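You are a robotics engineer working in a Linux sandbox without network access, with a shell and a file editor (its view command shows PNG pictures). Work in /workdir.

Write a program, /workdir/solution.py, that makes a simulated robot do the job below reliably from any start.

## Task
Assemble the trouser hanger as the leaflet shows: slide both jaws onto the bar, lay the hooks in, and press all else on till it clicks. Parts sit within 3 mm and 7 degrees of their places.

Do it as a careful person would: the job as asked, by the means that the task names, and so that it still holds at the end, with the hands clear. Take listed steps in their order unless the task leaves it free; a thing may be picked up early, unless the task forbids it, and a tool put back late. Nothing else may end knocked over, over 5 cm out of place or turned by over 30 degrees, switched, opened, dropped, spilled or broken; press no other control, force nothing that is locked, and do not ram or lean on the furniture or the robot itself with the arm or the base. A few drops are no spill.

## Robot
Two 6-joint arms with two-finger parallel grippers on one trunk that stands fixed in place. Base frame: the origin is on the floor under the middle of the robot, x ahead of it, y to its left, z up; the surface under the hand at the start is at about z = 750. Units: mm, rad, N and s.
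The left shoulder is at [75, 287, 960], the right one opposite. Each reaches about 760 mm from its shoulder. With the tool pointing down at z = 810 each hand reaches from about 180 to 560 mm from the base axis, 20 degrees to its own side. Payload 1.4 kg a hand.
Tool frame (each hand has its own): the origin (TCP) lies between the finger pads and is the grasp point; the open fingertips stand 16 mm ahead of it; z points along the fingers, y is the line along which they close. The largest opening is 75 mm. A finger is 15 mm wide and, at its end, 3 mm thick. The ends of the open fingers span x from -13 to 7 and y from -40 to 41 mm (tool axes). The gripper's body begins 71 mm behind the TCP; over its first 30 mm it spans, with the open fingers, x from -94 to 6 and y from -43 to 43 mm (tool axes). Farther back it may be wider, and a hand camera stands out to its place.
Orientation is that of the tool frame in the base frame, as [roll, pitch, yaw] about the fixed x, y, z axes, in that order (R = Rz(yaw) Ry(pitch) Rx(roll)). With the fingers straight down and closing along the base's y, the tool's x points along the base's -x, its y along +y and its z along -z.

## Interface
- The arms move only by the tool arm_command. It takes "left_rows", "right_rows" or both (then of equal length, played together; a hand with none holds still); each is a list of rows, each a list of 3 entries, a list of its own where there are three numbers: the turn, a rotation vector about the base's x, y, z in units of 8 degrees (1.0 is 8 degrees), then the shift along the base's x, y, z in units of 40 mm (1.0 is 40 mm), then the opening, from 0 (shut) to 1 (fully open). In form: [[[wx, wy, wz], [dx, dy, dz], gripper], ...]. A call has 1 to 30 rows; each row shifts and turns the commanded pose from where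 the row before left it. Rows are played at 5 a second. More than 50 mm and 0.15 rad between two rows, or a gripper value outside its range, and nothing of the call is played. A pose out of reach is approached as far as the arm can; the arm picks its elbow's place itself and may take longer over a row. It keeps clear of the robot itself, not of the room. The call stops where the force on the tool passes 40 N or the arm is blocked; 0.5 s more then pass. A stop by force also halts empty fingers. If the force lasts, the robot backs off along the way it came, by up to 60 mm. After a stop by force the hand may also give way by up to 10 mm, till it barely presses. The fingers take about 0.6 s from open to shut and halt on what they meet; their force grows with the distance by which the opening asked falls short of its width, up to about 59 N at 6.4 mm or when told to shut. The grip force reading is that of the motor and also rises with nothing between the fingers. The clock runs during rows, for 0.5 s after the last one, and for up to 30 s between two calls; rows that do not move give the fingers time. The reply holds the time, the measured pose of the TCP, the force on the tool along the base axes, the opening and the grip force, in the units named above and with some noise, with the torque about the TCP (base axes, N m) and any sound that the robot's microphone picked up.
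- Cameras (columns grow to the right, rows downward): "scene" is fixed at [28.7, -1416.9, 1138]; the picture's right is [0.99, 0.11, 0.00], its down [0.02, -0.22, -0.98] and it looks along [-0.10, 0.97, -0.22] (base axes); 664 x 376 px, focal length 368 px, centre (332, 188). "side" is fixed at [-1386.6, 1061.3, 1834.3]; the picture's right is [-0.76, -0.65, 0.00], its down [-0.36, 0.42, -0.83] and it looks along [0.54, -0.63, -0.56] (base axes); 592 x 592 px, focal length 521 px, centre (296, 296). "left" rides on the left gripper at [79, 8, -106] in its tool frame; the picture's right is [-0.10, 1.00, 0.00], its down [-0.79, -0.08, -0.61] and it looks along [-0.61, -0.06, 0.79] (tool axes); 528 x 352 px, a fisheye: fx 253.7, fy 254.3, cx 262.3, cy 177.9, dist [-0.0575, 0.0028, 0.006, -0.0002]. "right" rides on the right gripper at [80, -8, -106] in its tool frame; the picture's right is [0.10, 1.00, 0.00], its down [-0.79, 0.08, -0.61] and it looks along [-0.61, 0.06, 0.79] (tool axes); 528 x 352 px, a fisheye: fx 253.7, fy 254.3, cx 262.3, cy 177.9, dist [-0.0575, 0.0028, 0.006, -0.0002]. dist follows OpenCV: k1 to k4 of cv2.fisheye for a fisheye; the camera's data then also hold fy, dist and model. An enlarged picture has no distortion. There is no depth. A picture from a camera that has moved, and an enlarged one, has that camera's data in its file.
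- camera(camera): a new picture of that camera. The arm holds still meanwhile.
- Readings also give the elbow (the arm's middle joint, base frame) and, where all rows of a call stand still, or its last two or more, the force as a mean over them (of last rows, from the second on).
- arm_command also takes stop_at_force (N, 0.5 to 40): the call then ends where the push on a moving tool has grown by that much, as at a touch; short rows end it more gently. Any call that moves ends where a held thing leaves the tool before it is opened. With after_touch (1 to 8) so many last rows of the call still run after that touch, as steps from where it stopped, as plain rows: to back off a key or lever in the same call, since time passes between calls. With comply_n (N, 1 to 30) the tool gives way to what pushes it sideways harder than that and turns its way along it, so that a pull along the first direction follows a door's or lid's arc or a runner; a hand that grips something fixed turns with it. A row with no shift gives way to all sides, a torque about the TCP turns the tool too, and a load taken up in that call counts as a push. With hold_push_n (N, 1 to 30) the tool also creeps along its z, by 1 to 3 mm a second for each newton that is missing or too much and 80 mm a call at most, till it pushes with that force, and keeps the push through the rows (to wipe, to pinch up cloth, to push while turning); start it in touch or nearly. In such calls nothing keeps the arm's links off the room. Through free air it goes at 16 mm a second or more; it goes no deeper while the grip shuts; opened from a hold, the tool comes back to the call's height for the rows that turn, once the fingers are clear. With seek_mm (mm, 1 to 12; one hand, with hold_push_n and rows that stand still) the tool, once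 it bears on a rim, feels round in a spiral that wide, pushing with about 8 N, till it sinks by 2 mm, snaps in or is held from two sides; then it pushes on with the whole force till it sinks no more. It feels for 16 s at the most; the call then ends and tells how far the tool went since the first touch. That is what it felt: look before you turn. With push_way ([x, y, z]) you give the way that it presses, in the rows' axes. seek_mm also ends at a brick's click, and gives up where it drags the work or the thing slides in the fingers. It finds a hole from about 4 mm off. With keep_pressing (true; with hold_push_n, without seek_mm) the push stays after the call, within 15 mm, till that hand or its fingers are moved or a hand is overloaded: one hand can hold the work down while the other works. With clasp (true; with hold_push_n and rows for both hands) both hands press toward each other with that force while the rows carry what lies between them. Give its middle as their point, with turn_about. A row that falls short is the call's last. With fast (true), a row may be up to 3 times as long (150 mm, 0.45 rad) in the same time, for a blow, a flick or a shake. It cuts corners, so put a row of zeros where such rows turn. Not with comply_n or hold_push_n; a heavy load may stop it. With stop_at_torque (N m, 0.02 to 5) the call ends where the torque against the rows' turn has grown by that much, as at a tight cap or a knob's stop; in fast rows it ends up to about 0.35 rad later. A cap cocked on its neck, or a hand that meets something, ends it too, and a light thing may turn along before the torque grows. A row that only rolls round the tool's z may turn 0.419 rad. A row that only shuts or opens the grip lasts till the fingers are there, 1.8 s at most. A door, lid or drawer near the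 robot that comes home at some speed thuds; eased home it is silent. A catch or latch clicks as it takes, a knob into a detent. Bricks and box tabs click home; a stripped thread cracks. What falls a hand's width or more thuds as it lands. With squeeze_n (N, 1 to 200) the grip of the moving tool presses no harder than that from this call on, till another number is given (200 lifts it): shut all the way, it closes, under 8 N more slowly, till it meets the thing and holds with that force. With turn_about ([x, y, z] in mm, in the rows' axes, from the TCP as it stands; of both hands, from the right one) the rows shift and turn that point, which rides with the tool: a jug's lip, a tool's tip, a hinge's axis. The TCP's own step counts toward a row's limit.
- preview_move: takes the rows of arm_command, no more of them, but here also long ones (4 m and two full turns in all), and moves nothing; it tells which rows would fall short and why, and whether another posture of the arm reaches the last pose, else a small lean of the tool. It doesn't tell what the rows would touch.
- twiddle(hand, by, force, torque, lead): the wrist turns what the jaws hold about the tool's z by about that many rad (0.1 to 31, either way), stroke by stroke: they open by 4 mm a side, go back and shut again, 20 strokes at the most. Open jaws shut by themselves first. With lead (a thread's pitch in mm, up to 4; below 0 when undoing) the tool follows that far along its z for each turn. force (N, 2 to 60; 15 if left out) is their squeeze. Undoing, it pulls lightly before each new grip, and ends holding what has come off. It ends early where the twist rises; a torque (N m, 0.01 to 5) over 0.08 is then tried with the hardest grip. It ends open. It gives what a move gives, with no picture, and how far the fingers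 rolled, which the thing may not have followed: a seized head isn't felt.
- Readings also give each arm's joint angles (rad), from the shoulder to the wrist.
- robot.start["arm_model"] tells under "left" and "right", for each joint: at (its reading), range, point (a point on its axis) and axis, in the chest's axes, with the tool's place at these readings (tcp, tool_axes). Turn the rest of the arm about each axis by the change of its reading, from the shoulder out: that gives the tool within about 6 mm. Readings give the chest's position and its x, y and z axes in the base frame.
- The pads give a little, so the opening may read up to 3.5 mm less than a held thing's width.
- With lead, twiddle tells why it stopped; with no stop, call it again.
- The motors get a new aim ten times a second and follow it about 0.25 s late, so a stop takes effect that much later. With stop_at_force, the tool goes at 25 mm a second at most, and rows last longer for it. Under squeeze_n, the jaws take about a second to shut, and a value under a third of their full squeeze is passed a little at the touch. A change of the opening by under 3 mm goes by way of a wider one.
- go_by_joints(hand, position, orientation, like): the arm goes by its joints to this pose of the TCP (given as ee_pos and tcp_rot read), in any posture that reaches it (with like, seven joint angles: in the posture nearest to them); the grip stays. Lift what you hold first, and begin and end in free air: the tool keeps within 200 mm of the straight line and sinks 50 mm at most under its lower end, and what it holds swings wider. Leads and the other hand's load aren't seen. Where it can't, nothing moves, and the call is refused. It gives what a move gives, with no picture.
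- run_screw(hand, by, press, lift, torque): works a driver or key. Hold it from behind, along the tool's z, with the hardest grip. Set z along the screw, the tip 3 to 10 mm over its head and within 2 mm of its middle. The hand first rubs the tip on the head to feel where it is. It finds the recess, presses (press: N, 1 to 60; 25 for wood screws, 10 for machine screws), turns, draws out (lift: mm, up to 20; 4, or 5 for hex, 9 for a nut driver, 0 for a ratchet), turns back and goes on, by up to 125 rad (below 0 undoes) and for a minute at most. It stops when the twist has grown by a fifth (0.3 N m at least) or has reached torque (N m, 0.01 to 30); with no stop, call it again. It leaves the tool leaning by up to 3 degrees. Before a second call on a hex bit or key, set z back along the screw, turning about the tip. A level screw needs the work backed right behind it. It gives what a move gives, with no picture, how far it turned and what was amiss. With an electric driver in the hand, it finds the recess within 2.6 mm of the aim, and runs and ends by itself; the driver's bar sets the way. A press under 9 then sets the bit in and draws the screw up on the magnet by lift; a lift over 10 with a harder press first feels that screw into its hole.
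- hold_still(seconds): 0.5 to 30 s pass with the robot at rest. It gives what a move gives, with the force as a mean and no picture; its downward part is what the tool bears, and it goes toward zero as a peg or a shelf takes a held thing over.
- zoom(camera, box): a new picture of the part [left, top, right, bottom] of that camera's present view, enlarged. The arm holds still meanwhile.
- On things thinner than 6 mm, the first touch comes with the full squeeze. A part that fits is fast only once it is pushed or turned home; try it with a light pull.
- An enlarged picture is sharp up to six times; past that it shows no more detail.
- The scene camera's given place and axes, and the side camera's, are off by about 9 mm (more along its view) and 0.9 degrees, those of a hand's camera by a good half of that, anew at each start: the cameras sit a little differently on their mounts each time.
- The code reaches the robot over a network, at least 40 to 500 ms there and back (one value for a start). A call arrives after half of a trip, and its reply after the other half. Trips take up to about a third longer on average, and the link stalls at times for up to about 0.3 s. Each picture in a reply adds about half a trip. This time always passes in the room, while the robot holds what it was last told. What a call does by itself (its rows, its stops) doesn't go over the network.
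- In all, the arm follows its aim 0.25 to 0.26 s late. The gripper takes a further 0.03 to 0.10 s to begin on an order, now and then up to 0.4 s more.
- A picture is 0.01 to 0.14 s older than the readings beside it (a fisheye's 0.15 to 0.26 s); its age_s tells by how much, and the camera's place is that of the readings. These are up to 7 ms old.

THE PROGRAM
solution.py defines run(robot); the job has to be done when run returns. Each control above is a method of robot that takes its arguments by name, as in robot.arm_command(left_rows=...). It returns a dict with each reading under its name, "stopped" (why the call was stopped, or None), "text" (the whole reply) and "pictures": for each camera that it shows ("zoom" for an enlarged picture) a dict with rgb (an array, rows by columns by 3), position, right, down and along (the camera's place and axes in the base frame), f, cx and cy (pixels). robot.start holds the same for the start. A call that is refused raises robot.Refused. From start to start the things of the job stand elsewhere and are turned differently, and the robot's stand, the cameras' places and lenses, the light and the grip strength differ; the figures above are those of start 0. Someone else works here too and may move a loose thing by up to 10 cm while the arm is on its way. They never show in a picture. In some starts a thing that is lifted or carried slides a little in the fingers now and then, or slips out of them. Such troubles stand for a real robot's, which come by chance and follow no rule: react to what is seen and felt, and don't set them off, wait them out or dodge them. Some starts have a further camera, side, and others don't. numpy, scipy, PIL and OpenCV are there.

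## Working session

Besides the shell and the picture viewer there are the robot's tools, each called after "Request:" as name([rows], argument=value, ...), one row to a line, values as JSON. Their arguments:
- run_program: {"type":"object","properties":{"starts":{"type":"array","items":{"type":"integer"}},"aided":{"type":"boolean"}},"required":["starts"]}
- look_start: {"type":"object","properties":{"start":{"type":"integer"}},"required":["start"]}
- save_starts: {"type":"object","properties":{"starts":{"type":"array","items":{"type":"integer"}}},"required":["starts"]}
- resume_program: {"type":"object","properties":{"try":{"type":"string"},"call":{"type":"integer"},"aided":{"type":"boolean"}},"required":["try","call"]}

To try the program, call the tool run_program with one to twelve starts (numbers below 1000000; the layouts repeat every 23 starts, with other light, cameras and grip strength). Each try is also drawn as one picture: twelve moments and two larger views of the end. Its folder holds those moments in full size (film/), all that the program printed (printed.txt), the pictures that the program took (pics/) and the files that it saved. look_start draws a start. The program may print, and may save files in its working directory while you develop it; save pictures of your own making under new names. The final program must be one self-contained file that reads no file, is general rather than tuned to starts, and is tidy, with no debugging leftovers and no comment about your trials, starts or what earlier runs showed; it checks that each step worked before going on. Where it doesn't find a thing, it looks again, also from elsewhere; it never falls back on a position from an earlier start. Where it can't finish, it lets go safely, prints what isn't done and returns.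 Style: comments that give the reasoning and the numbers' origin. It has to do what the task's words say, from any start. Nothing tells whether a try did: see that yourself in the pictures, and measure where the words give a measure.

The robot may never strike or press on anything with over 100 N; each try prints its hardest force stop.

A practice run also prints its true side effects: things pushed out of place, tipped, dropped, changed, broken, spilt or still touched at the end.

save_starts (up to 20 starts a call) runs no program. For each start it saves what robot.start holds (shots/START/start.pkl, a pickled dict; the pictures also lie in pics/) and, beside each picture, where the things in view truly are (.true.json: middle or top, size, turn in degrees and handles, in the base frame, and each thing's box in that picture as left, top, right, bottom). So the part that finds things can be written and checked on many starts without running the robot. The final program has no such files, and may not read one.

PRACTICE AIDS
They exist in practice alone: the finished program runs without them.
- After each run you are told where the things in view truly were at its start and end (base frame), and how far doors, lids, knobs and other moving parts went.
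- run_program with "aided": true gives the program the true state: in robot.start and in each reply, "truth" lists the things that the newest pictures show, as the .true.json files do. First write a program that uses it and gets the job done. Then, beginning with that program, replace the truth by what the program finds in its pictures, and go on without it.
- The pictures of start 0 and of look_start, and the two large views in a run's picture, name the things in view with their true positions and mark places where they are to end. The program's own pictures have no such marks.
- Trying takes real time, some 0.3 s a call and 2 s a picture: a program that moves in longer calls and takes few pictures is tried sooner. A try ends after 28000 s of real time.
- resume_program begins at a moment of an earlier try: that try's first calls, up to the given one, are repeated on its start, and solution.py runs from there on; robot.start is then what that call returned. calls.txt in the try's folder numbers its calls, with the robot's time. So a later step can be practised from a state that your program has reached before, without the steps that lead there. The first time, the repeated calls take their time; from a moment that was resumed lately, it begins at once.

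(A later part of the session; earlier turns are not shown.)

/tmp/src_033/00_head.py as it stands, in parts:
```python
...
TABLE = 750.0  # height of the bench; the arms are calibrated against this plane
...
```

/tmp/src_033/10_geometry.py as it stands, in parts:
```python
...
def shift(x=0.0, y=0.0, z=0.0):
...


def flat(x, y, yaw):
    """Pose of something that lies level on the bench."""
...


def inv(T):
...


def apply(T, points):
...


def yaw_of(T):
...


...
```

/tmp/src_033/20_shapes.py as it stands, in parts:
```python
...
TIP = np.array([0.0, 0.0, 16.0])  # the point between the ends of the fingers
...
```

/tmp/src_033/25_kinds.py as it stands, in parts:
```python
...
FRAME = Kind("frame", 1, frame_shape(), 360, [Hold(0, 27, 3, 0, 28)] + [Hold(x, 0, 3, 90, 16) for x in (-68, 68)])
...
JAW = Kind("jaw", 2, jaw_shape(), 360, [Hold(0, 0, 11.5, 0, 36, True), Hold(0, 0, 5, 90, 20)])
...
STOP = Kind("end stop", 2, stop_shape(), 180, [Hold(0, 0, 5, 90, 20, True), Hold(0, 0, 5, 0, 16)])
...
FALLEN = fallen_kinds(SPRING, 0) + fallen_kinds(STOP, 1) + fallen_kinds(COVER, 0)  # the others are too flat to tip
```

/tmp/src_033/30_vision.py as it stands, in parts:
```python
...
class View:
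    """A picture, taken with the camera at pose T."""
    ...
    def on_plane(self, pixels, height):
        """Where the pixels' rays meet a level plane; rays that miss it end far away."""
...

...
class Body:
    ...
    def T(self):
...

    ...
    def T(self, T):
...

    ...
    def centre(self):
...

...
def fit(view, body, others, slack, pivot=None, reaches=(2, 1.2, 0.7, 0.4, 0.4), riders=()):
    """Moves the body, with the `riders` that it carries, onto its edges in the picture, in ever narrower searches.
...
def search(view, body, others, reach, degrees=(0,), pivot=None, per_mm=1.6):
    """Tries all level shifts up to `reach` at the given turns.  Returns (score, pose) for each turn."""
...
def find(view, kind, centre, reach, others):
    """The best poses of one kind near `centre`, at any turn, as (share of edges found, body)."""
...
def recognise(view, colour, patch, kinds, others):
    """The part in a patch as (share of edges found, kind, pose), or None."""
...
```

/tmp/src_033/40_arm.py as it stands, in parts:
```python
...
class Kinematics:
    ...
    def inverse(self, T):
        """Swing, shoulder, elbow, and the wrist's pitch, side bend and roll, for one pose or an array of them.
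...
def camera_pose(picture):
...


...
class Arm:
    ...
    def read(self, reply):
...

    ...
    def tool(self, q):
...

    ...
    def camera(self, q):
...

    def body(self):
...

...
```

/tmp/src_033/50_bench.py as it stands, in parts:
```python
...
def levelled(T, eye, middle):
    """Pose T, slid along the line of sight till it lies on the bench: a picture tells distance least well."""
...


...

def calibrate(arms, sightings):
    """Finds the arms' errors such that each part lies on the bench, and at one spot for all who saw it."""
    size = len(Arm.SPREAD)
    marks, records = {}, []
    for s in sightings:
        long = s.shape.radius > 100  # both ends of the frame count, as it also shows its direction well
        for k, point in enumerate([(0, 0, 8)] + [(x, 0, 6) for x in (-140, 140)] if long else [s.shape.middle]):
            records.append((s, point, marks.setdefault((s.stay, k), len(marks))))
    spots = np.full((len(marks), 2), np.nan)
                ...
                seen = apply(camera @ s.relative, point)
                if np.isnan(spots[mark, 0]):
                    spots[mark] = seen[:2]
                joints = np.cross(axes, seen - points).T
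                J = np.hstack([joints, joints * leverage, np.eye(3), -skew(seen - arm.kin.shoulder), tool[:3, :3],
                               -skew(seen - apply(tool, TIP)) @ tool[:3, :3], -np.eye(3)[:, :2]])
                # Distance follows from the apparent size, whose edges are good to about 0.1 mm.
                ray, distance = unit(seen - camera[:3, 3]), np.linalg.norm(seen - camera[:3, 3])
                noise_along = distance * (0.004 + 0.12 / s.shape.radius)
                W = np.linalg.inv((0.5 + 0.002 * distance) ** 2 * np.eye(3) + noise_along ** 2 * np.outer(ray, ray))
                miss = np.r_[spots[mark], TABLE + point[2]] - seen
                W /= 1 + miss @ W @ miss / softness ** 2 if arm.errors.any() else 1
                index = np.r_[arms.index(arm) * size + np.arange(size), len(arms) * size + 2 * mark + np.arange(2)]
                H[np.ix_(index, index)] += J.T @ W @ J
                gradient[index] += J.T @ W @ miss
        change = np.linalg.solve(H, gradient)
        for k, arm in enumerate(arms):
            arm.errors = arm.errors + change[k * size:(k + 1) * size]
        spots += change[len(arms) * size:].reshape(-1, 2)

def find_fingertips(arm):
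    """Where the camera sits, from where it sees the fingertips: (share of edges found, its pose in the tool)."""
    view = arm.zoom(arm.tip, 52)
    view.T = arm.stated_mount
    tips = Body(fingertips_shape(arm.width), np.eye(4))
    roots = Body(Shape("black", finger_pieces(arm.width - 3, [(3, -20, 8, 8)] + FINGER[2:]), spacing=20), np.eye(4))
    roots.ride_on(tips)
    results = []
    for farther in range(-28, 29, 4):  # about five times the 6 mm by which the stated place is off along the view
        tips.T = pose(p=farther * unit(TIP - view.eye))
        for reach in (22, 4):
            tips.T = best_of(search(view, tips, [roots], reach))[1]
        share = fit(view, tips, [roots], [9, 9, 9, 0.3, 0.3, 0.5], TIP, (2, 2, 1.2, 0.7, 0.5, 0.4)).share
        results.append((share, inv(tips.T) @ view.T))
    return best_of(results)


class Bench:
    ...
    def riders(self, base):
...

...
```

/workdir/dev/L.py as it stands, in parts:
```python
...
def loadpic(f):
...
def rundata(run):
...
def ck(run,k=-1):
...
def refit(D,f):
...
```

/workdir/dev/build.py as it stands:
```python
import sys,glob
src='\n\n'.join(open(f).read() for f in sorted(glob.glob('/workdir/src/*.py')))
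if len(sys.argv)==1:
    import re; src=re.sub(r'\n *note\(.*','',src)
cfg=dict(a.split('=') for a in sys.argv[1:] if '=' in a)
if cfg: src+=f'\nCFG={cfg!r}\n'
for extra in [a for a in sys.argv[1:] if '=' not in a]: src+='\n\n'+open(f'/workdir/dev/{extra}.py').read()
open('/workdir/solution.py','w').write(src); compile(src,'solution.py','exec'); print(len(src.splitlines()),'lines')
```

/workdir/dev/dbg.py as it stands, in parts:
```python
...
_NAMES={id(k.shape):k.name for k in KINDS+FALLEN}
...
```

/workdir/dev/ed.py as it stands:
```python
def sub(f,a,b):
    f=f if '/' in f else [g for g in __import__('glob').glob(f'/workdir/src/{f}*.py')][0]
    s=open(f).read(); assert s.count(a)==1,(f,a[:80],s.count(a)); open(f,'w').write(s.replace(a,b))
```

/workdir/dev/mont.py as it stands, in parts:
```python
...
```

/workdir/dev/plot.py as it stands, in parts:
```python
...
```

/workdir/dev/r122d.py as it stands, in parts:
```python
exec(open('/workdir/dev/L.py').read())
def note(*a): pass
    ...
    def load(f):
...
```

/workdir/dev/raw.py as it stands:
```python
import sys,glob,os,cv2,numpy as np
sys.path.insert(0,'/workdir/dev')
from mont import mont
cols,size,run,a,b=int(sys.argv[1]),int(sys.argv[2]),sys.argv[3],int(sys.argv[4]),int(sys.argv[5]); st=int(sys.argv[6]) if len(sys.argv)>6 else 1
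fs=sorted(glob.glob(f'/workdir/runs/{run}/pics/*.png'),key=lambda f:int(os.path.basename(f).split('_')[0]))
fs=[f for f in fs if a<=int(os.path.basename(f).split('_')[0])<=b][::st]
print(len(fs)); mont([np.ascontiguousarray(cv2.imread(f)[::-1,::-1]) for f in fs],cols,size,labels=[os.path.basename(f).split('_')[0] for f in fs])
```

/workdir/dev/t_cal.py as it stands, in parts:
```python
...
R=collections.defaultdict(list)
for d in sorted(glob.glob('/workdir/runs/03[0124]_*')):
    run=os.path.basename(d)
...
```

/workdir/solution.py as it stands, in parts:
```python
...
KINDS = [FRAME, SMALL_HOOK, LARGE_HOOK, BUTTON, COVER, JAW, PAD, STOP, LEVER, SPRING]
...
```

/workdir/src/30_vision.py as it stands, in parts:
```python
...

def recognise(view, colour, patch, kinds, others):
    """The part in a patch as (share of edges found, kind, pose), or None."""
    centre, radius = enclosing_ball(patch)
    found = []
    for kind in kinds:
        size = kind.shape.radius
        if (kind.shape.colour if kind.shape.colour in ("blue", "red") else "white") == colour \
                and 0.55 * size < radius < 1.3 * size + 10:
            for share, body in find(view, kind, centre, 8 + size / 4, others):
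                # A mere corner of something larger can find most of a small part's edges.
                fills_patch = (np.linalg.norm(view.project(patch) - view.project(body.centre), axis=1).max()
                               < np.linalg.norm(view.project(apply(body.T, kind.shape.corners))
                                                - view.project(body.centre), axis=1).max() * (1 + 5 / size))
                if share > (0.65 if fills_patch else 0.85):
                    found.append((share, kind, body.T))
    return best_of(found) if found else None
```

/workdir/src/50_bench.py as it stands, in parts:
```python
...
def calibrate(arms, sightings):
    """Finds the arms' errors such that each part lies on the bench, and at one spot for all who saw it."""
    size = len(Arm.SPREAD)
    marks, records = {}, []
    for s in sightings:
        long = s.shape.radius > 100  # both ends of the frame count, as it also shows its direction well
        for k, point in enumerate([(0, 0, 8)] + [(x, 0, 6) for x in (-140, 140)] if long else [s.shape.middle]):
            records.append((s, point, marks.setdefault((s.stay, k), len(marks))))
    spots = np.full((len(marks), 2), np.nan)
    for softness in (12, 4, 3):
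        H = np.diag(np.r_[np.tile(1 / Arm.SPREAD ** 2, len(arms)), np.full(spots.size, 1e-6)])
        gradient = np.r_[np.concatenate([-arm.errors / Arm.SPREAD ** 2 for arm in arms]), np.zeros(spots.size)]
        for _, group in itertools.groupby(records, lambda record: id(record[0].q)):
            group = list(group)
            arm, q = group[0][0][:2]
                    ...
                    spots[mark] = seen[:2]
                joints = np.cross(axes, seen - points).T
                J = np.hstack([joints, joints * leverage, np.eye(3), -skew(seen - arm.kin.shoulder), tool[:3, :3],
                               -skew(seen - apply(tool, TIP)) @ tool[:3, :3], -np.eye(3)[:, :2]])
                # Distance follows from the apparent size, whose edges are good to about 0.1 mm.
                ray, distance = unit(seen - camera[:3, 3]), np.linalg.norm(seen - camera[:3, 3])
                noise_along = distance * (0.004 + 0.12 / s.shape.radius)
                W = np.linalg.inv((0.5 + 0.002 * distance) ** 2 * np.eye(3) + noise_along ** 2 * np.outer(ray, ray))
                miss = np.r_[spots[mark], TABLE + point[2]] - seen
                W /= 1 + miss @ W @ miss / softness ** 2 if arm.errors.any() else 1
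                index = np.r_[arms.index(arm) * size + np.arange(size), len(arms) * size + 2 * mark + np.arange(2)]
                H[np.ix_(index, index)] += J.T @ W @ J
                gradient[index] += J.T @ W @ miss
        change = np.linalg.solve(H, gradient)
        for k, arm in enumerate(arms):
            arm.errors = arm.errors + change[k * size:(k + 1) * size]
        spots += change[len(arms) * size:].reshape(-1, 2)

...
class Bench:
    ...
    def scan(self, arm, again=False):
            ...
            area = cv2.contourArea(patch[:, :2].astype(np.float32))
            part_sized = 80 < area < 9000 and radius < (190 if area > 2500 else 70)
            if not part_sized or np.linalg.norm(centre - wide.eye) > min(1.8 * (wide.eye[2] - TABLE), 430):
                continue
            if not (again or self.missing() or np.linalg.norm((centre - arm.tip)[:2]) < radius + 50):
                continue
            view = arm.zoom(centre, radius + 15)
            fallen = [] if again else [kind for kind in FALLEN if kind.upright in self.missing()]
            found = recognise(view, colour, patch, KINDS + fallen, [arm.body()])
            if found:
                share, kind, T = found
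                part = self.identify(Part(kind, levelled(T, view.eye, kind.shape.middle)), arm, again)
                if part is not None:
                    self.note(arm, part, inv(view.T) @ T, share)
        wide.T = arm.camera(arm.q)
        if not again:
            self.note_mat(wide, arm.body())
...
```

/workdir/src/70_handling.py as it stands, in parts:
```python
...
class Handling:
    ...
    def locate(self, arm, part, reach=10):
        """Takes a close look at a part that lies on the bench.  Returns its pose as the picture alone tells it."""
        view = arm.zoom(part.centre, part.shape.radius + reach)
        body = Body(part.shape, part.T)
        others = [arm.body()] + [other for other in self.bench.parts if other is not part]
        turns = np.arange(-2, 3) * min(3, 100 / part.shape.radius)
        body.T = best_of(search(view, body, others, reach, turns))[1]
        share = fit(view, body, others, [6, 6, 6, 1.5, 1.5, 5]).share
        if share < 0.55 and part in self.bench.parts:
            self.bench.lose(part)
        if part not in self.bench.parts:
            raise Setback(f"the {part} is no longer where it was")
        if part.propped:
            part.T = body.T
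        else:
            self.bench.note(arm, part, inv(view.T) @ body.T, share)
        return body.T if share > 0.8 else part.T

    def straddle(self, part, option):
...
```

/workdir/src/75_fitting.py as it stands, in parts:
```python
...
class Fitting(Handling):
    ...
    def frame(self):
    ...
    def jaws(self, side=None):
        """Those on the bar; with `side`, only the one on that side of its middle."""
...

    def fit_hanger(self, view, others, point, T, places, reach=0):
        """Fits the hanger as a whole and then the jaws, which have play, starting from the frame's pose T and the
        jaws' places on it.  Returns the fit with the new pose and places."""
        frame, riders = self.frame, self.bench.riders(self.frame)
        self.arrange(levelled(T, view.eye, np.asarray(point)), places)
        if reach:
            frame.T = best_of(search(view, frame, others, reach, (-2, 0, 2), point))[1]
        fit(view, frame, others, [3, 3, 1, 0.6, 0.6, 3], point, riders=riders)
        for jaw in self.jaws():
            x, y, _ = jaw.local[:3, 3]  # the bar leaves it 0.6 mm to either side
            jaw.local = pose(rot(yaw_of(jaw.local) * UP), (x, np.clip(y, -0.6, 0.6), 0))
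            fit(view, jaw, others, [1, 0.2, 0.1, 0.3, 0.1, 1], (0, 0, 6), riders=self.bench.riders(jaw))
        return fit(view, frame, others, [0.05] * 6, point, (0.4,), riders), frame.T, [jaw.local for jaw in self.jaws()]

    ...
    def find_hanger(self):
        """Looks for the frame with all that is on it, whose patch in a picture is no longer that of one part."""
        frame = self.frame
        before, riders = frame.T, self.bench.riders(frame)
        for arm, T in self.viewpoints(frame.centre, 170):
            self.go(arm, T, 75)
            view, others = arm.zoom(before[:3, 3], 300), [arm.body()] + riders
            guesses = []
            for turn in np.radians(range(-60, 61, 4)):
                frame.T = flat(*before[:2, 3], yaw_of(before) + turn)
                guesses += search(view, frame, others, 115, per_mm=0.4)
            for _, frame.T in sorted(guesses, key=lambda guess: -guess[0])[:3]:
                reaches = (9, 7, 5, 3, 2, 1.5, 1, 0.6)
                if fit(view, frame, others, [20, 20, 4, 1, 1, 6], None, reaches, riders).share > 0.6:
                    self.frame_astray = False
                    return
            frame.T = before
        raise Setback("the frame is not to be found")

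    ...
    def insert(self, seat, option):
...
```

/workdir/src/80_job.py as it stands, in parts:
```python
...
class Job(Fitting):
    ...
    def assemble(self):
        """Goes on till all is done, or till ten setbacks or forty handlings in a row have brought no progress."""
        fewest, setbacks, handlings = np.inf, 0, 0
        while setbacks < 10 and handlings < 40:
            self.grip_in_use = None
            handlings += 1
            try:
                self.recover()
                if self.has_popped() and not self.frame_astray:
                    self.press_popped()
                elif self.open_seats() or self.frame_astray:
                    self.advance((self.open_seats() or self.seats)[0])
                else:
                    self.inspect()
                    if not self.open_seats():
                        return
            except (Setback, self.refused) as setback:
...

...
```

```bash
cd /workdir; cat > dev/t_cal2.py <<'E'
exec(open('/workdir/dev/L.py').read())
import inspect,copy
src=open('/workdir/src/50_bench.py').read(); src=src[src.index('def calibrate'):src.index('def find_fingertips')]
old='distance * (0.004 + 0.12 / s.shape.radius)'
V={'now':src,'frame2%':src.replace(old,'distance * (0.02 if s.shape.radius>100 else 0.004 + 0.12 / s.shape.radius)'),
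   'frame2%+lat':src.replace(old,'distance * (0.02 if s.shape.radius>100 else 0.004 + 0.12 / s.shape.radius)').replace('(0.5 + 0.002 * distance) ** 2','(0.5 + 0.002 * distance+1.5*(s.shape.radius>100)) ** 2'),
   'frameW/16':src.replace("miss = np.r_[spots","W/=1+15*(s.shape.radius>100); miss = np.r_[spots")}
R=collections.defaultdict(list)
for d in sorted(glob.glob('/workdir/runs/03[0124]_*'))[int(sys.argv[1])::2]:
    run=os.path.basename(d); D=rundata(run); job=ck(run,min(12,len(glob.glob(d+'/ck_*'))-1))
    last={f['pic']:f for f in D['fits'] if f['who']=='fit_hanger' and f['name']=='frame'}; held={f['pic'] for f in D['fits'] if f['who']=='refit'}
    calls={c[0]:c for c in D['calls']}; obs=[]
    for p,f in last.items():
        if p in held and f['share']>0.85:
            a=job.arms[calls[f['call']][3]['camera']=='right']; c=json.load(open(D['files'][p][:-4]+'.json'))
            if c['f']>600: obs.append((a,a.kin.inverse(camera_pose(c)@inv(a.stated_mount)),inv(f['view'])@f['T']))
    e0=[a.errors for a in job.arms]
    for name,s in V.items():
        exec(s)
        for a,e in zip(job.arms,e0): a.errors=e
        for _ in range(2): calibrate(job.arms,job.bench.sightings)
        for arm in job.arms:
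            z=[apply(a.tool(q),TIP)[2]-TABLE-apply(inv(a.camera(q)@rel)@a.tool(q),TIP)[2] for a,q,rel in obs if a is arm]
            if z: R[name].append(np.median(z))
pickle.dump(dict(R),open(f'/tmp/cal{sys.argv[1]}.pkl','wb'))
E
export OMP_NUM_THREADS=1; (python3 dev/t_cal2.py 0 & python3 dev/t_cal2.py 1; wait); python3 - <<'E'
import pickle,numpy as np
A,B=(pickle.load(open(f'/tmp/cal{k}.pkl','rb')) for k in(0,1))
for k in A: z=np.r_[A[k],B[k]]; print(k,len(z),z.mean().round(2),z.std().round(2),np.sort(z)[[0,1,2,3,-4,-3,-2,-1]].round(1))
E
```

```text
now 54 -0.68 0.96 [-3.9 -3.5 -2.8 -2.1  0.4  0.4  0.5  0.6]
frame2% 54 -0.24 0.51 [-1.7 -1.6 -1.1 -1.1  0.6  0.6  0.6  0.7]
frame2%+lat 54 -0.22 0.48 [-1.6 -1.1 -1.1 -1.   0.5  0.6  0.6  0.6]
frameW/16 54 -0.2 0.46 [-1.5 -1.1 -1.  -1.   0.5  0.5  0.6  0.6]
```

```bash
cd /workdir; cat > dev/t_frame.py <<'E'
exec(open('/workdir/dev/L.py').read())
R=collections.defaultdict(list)
for d in sorted(glob.glob('/workdir/runs/03[0124]_*')):
    run=os.path.basename(d); D=rundata(run)
    for f in [f for f in D['fits'] if f['who']=='locate' and f['name']=='frame' and f['share']>0.55]:
        v,b,O=refit(D,f); ref=None
        for name,slack,reaches in (('flat+wide',[6,6,.2,.3,.3,5],(4,3,2,1.2,.7,.4,.4)),('now',[6,6,6,1.5,1.5,5],(2,1.2,.7,.4,.4)),('wide',[6,6,6,1.5,1.5,5],(7,5,4,3,2,1.2,.7,.4,.4)),('flat',[6,6,.2,.3,.3,5],(2,1.2,.7,.4,.4))):
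            b.T=f['T0'].copy(); s=fit(v,b,O,slack,None,reaches).share
            L=levelled(b.T,v.eye,b.shape.middle); ref=L if ref is None else ref
            R[name].append((s,b.T[2,3]-TABLE,*(inv(ref)@L)[:2,3]))
for k,r in R.items(): print(k,len(r)); print(np.percentile(r,[0,10,50,90,100],axis=0).T.round(2))
E
OMP_NUM_THREADS=1 python3 dev/t_frame.py
```

```text
flat+wide 106
[[ 0.78  0.83  0.89  0.94  0.97]
 [-1.02 -0.34  0.03  0.43  2.27]
 [ 0.    0.    0.    0.    0.  ]
 [ 0.    0.    0.    0.    0.  ]]
now 106
[[ 0.78  0.81  0.88  0.93  0.97]
 [-1.64 -0.11  0.74  2.66  3.88]
 [-1.05 -0.25  0.04  0.56  1.51]
 [-0.25 -0.04  0.04  0.27  0.69]]
wide 106
[[ 0.78  0.83  0.88  0.93  0.97]
 [-1.64 -0.15  0.67  2.62  3.98]
 [-1.05 -0.25  0.04  0.55  1.54]
 [-0.41 -0.04  0.03  0.28  0.67]]
flat 106
[[ 0.78  0.83  0.89  0.94  0.97]
 [-1.01 -0.33  0.04  0.43  2.27]
 [-0.1  -0.01  0.    0.02  0.4 ]
 [-0.05 -0.    0.    0.01  0.18]]
```

```bash
cd /workdir; python3 - <<'E'
import sys; sys.path.insert(0,'/workdir/dev')
from ed import sub
sub('50','''                miss = np.r_[spots[mark], TABLE + point[2]] - seen
''','''                if s.shape is FRAME.shape:  # too long to be enlarged, and widened by blur: four times as rough
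                    W /= 4 ** 2
                miss = np.r_[spots[mark], TABLE + point[2]] - seen
''')
sub('50','''        long = s.shape.radius > 100  # both ends of the frame count, as it also shows its direction well
''','''        long = s.shape is FRAME.shape  # both its ends count, as it also shows its direction well
''')
sub('70','''        """Takes a close look at a part that lies on the bench.  Returns its pose as the picture alone tells it."""
''','''        """Takes a close look at a part that lies on the bench.  Returns its pose as the picture alone tells it,
        where that is sharp enough."""
''')
sub('70','''        return body.T if share > 0.8 else part.T
''','''        return body.T if share > 0.8 and part.kind is not FRAME else part.T
''')
E
python3 dev/raw.py 8 190 033_start122 1575 1828
```

```text
68
```

View /workdir/pics/v.png

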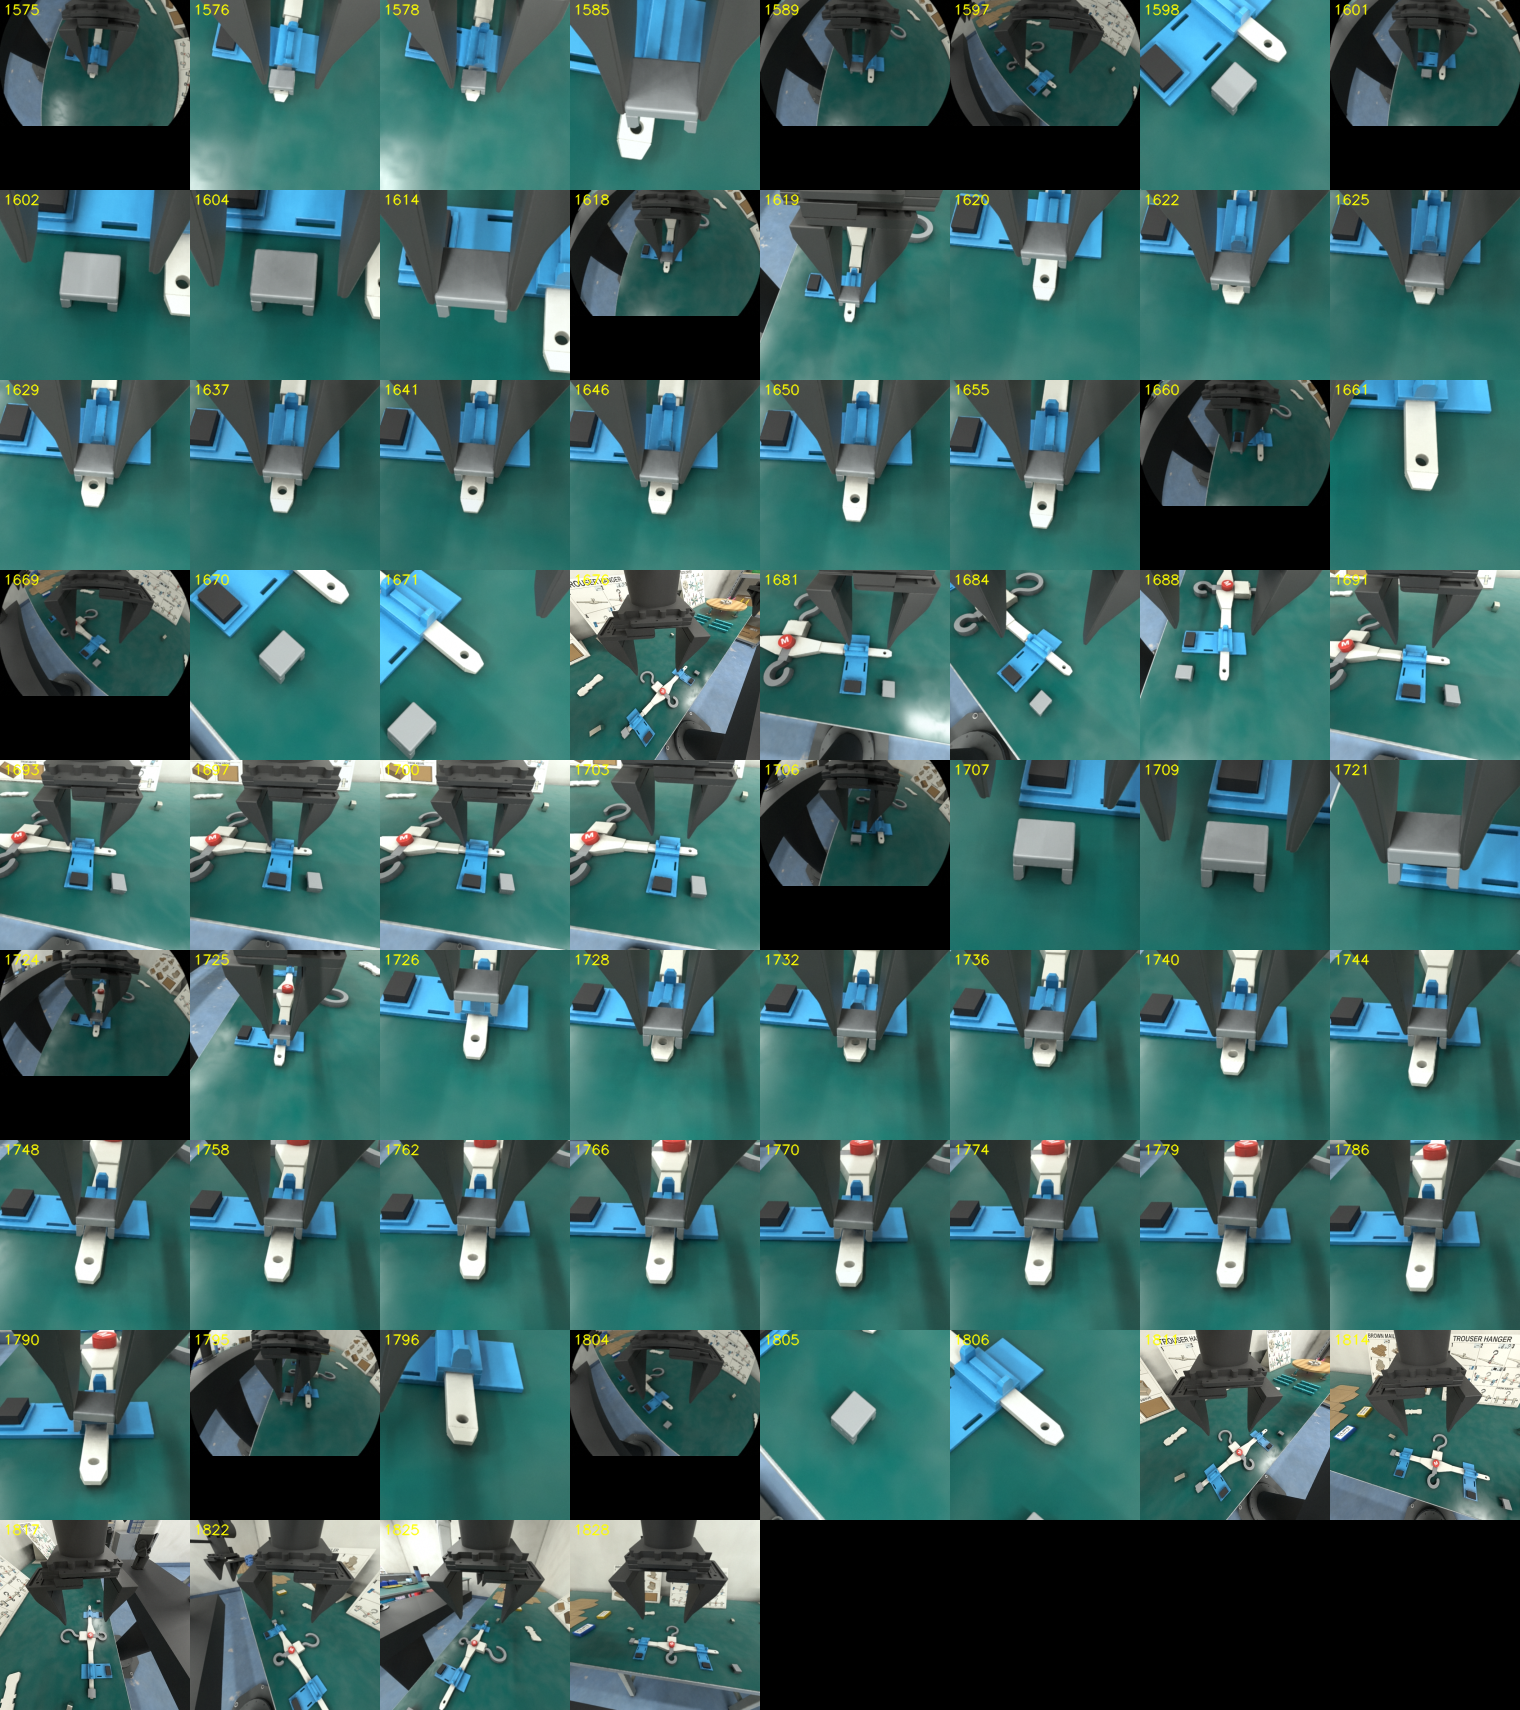

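```bash
cd /workdir; cat > dev/r122e.py <<'E'
exec(open('/workdir/dev/L.py').read())
F={int(os.path.basename(f).split('_')[0]):f for f in glob.glob('/workdir/runs/033_start122/pics/*.png')}
job=ck('034_start122',24); calibrate(job.arms,job.bench.sightings); frame=job.frame
def load(n,arm):
    c=loadpic(F[n]); arm.q=arm.kin.inverse(camera_pose(c)@inv(arm.stated_mount)); arm.width=75; return View(c,arm.camera(arm.q))
job.jaws(1)[0].local=shift(132); riders=job.bench.riders(frame); fixed=[p for p in riders if p.carrier is frame and p.kind is not JAW]
before=flat(345,90,np.radians(-91))
for n in(1811,1814,1817,1822,1825,1828):
    arm=job.arms[n<1820]; view=load(n,arm); others=[arm.body()]+riders; guesses=[]
    for turn in np.radians(range(-60,61,4)):
        frame.T=flat(*before[:2,3],yaw_of(before)+turn); guesses+=search(view,frame,others,115,per_mm=0.4)
    g=sorted(guesses,key=lambda g:-g[0]); out=[]
    for _,T in g[:3]+g[6:7]:
        o=[]
        for r in(riders,fixed):
            frame.T=T; o.append(round(float(fit(view,frame,others,[20,20,4,1,1,6],None,(9,7,5,3,2,1.5,1,.6),r).share),2))
        out.append((o,frame.centre.round().tolist()))
    print(n,out)
arm=job.arms[1]
for n in(1207,1379,1424,1598,1670,1805):
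    v=load(n,arm); c=v.on_plane([v.size/2],TABLE+8)[0]
    print(n,[(k.name[8:],[(round(float(s),2),round(float(b.T[2,3]-TABLE),1)) for s,b in find(v,k,c,12,[arm.body()])]) for k in [STOP]+FALLEN if k.upright is STOP])
E
OMP_NUM_THREADS=1 python3 dev/r122e.py; grep -l "turn_up" runs/0[23]*/log.txt
```

```text
1811 [([0.52, 0.7], [333.0, 38.0, 747.0]), ([0.52, 0.7], [333.0, 38.0, 747.0]), ([0.52, 0.7], [333.0, 38.0, 747.0]), ([0.12, 0.1], [352.0, 23.0, 758.0])]
1814 [([0.16, 0.19], [311.0, 1.0, 751.0]), ([0.19, 0.28], [312.0, 3.0, 744.0]), ([0.15, 0.2], [311.0, 1.0, 752.0]), ([0.08, 0.07], [266.0, 35.0, 757.0])]
1817 [([0.42, 0.74], [349.0, 57.0, 753.0]), ([0.52, 0.74], [349.0, 57.0, 753.0]), ([0.52, 0.74], [349.0, 57.0, 753.0]), ([0.32, 0.74], [349.0, 57.0, 753.0])]
1822 [([0.55, 0.73], [367.0, 74.0, 772.0]), ([0.55, 0.73], [367.0, 74.0, 772.0]), ([0.55, 0.73], [367.0, 75.0, 772.0]), ([0.06, 0.11], [251.0, 78.0, 760.0])]
1825 [([0.52, 0.72], [367.0, 70.0, 772.0]), ([0.54, 0.72], [367.0, 70.0, 772.0]), ([0.5, 0.72], [367.0, 70.0, 772.0]), ([0.04, 0.09], [283.0, 166.0, 759.0])]
1828 [([0.52, 0.76], [365.0, 71.0, 776.0]), ([0.44, 0.76], [365.0, 71.0, 776.0]), ([0.44, 0.75], [364.0, 71.0, 776.0]), ([0.08, 0.08], [349.0, 115.0, 758.0])]
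1207 [('', [(0.9, -0.7)]), (' on end', []), (' on its back', [(0.62, 4.0)]), (' on its side', [(0.95, 23.7), (0.91, 23.8), (0.82, -4.1)])]
1379 [('', []), (' on end', [(0.97, -1.9)]), (' on its back', []), (' on its side', [])]
1424 [('', [(0.88, -1.6)]), (' on end', []), (' on its back', [(0.6, -2.2)]), (' on its side', [(0.78, 2.5), (0.61, 9.7), (0.65, 18.3)])]
1598 [('', [(0.99, -1.5)]), (' on end', [(0.58, -4.5)]), (' on its back', []), (' on its side', [(0.77, 26.1), (0.65, 11.2), (0.73, -14.4)])]
1670 [('', [(0.99, -1.1)]), (' on end', [(0.57, -3.8)]), (' on its back', []), (' on its side', [(0.77, 26.3), (0.63, 11.3), (0.73, -14.0)])]
1805 [('', [(0.98, -1.4)]), (' on end', [(0.58, -4.1)]), (' on its back', []), (' on its side', [(0.71, 25.3), (0.62, 12.8), (0.73, -6.4)])]
runs/027_start48/log.txt
runs/028_start49/log.txt
```

```bash
cd /workdir; python3 - <<'E'
import sys; sys.path.insert(0,'/workdir/dev')
from ed import sub
sub('75','''        before, riders = frame.T, self.bench.riders(frame)
''','''        before, riders = frame.T, self.bench.riders(frame)
        fixed = [part for part in riders if part.carrier is frame and part.kind is not JAW]  # a jaw may have slid
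''')
sub('75','None, reaches, riders).share > 0.6:','None, reaches, fixed).share > 0.55:')
sub('30','''def recognise(view, colour, patch, kinds, others):
    """The part in a patch as (share of edges found, kind, pose), or None."""
''','''def recognise(view, colour, patch, kinds, others, leeway):
    """The part in a patch as (share of edges found, kind, pose), or None.  Its apparent size has to put it within
    `leeway` of the bench, since a smaller face seen from nearer can look just the same."""
''')
sub('30','''                if share > (0.65 if fills_patch else 0.85):
''','''                if share > (0.65 if fills_patch else 0.85) and abs(body.T[2, 3] - TABLE) < leeway:
''')
sub('50','''KINDS + fallen, [arm.body()])''','''KINDS + fallen, [arm.body()], np.inf if again else 13)''')
sub('80','''        """Goes on till all is done, or till ten setbacks or forty handlings in a row have brought no progress."""''','''        """Goes on till all is done, or till 14 setbacks or 45 handlings in a row have brought no progress."""''')
sub('80','setbacks < 10 and handlings < 40','setbacks < 14 and handlings < 45')
sub('/workdir/dev/r122e.py','n<1820','n>1820')
E
OMP_NUM_THREADS=1 python3 dev/r122e.py | head -6; grep -n "failures" src/60_plan.py; cat > dev/t_lee.py <<'E'
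exec(open('/workdir/dev/L.py').read())
Z=[]
for d in sorted(glob.glob('/workdir/runs/03[0124]_*')):
    job=ck(os.path.basename(d),-1); calibrate(job.arms,job.bench.sightings)
    Z+=[(round(float(apply(s.arm.camera(s.q)@s.relative,(0,0,0))[2]-TABLE),1),_NAMES[id(s.shape)]) for s in job.bench.sightings]
Z.sort(); print(len(Z),Z[:8],Z[-14:])
E
OMP_NUM_THREADS=1 python3 dev/t_lee.py; cat runs/03[0124]_*/log.txt | grep SETBACK | sed 's/.*SETBACK //; s/ on the \(left\|right\)//' | sort | uniq -c | sort -rn
```

```text
1811 [([0.54, 0.73], [357.0, 62.0, 761.0]), ([0.54, 0.73], [357.0, 62.0, 761.0]), ([0.54, 0.73], [357.0, 62.0, 761.0]), ([0.09, 0.07], [325.0, 108.0, 760.0])]
1814 [([0.57, 0.79], [357.0, 63.0, 761.0]), ([0.57, 0.79], [357.0, 63.0, 761.0]), ([0.57, 0.8], [357.0, 63.0, 761.0]), ([0.08, 0.08], [329.0, 93.0, 759.0])]
1817 [([0.34, 0.74], [356.0, 61.0, 761.0]), ([0.51, 0.74], [356.0, 61.0, 761.0]), ([0.51, 0.74], [356.0, 61.0, 761.0]), ([0.18, 0.2], [347.0, 49.0, 758.0])]
1822 [([0.56, 0.73], [360.0, 62.0, 760.0]), ([0.56, 0.73], [360.0, 62.0, 760.0]), ([0.56, 0.73], [360.0, 62.0, 760.0]), ([0.09, 0.08], [332.0, 91.0, 757.0])]
1825 [([0.53, 0.72], [359.0, 62.0, 761.0]), ([0.53, 0.72], [359.0, 62.0, 761.0]), ([0.53, 0.72], [359.0, 62.0, 761.0]), ([0.15, 0.21], [326.0, 73.0, 760.0])]
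1828 [([0.53, 0.75], [359.0, 63.0, 760.0]), ([0.53, 0.75], [359.0, 63.0, 760.0]), ([0.53, 0.75], [359.0, 63.0, 760.0]), ([0.02, 0.04], [378.0, 145.0, 760.0])]
21:        self.failures = 0
30:                + (self.hold.askew / 20) ** 2 + (0 if self.hold.seats else 0.7) + 0.6 * self.failures ** 2)
4824 [(-10.5, 'spring'), (-5.1, 'jaw'), (-4.8, 'jaw'), (-4.6, 'jaw'), (-4.5, 'jaw'), (-4.5, 'jaw'), (-4.4, 'end stop'), (-4.4, 'spring')] [(7.6, 'frame'), (7.7, 'spring'), (7.9, 'frame'), (8.0, 'frame'), (8.3, 'frame'), (8.9, 'frame'), (9.5, 'frame'), (9.7, 'frame'), (9.9, 'frame'), (10.0, 'frame'), (10.2, 'frame'), (11.2, 'frame'), (12.7, 'frame'), (13.9, 'pad')]
     10 the fingers missed the pad
      8 the pad is not to be found
      3 the jaw is no longer where it was
      3 the jaw has been moved
      3 the frame is no longer where it was
      3 the button has been moved
      2 the small hook has been moved
      2 the jaw is not on the bar
      2 the fingers missed the frame
      2 the fingers missed the button
      1 the spring is no longer where it was
      1 the small hook has slipped
      1 the right arm was stopped: stopped in row 2 (right hand): the force on the tool passed its limit at 40 N (the readings are from after the stop); the commanded pose is now the measured one
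      1 the pad is no longer where it was
      1 the pad has been moved
      1 the neck cover has been moved
      1 the left arm was stopped: stopped in row 8 (left hand): the held thing left the tool; the commanded pose is now the measured one
      1 the left arm was stopped: stopped in row 3 (left hand): the held thing left the tool; the commanded pose is now the measured one
      1 the large hook has slipped
      1 the jaw has slipped
      1 the fingers missed the small hook
      1 the fingers did not get round the pad
      1 the fingers did not get round the large hook
      1 the fingers did not get round the end stop
      1 the end stop is not ready to be pressed
      1 the end stop has been moved
      1 the button is no longer where it was
      1 no way to move the pad
```

```bash
cd /workdir; python3 - <<'E'
import sys; sys.path.insert(0,'/workdir/dev')
from ed import sub
sub('50','''            found = recognise(view, colour, patch, KINDS + fallen, [arm.body()], np.inf if again else 13)
''','''            leeway = np.inf if again else 16  # once the arms are calibrated: 4 % of the longest distance
            found = recognise(view, colour, patch, KINDS + fallen, [arm.body()], leeway)
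''')
E
export OMP_NUM_THREADS=1; python3 dev/resurvey.py; python3 dev/build.py; python3 dev/names.py; awk 'length>120' solution.py; grep -n "note(" solution.py; diff /tmp/solution_033.py solution.py; rm -rf /tmp/src_035; cp -r src /tmp/src_035
```

```text
033_start122 [-2. -7.  3. 20. 37. -4.  0. 11.  9. 18.  7. -0.] [ 1.32  1.24 -1.3 ] [ 3.87 -0.25 -2.57] [450.13 -53.97 759.52] -94.08120578022569 []
[ 346.86 -117.11  771.12]
034_start122 [-2. -9.  1. 19. 36. -3.  0. 11. 17. 12.  5. -0.] [ 1.29  1.39 -1.06] [ 3.88 -0.24 -2.59] [449.96 -54.07 759.52] -94.19839646294551 []
[ 346.56 -117.12  771.41]
2458 lines
undefined set()
unused {'_', 'run', '__str__'}
bad globals set()
long []
1194:    def note(self, arm, part, relative, share):
1231:                    self.note(arm, part, inv(view.T) @ T, share)
1762:            self.bench.note(arm, part, inv(view.T) @ body.T, share)
656,657c656,658
< def recognise(view, colour, patch, kinds, others):
<     """The part in a patch as (share of edges found, kind, pose), or None."""
---
> def recognise(view, colour, patch, kinds, others, leeway):
>     """The part in a patch as (share of edges found, kind, pose), or None.  Its apparent size has to put it within
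>     `leeway` of the bench, since a smaller face seen from nearer can look just the same."""
669c670
<                 if share > (0.65 if fills_patch else 0.85):
---
>                 if share > (0.65 if fills_patch else 0.85) and abs(body.T[2, 3] - TABLE) < leeway:
1103c1104
<         long = s.shape.radius > 100  # both ends of the frame count, as it also shows its direction well
---
>         long = s.shape is FRAME.shape  # both its ends count, as it also shows its direction well
1125a1127,1128
>                 if s.shape is FRAME.shape:  # too long to be enlarged, and widened by blur: four times as rough
>                     W /= 4 ** 2
1222c1225,1226
<             found = recognise(view, colour, patch, KINDS + fallen, [arm.body()])
---
>             leeway = np.inf if again else 16  # once the arms are calibrated: 4 % of the longest distance
>             found = recognise(view, colour, patch, KINDS + fallen, [arm.body()], leeway)
1743c1747,1748
<         """Takes a close look at a part that lies on the bench.  Returns its pose as the picture alone tells it."""
---
>         """Takes a close look at a part that lies on the bench.  Returns its pose as the picture alone tells it,
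>         where that is sharp enough."""
1758c1763
<         return body.T if share > 0.8 else part.T
---
>         return body.T if share > 0.8 and part.kind is not FRAME else part.T
1897c1902
<         self.arrange(flat(*apply(T, point)[:2], yaw_of(T)) @ shift(*-np.asarray(point[:2])), places)
---
>         self.arrange(levelled(T, view.eye, np.asarray(point)), places)
1952a1958
>         fixed = [part for part in riders if part.carrier is frame and part.kind is not JAW]  # a jaw may have slid
1962c1968
<                 if fit(view, frame, others, [20, 20, 4, 1, 1, 6], None, reaches, riders).share > 0.6:
---
>                 if fit(view, frame, others, [20, 20, 4, 1, 1, 6], None, reaches, fixed).share > 0.55:
2412c2418
<         """Goes on till all is done, or till ten setbacks or forty handlings in a row have brought no progress."""
---
>         """Goes on till all is done, or till 14 setbacks or 45 handlings in a row have brought no progress."""
2414c2420
<         while setbacks < 10 and handlings < 40:
---
>         while setbacks < 14 and handlings < 45:
```

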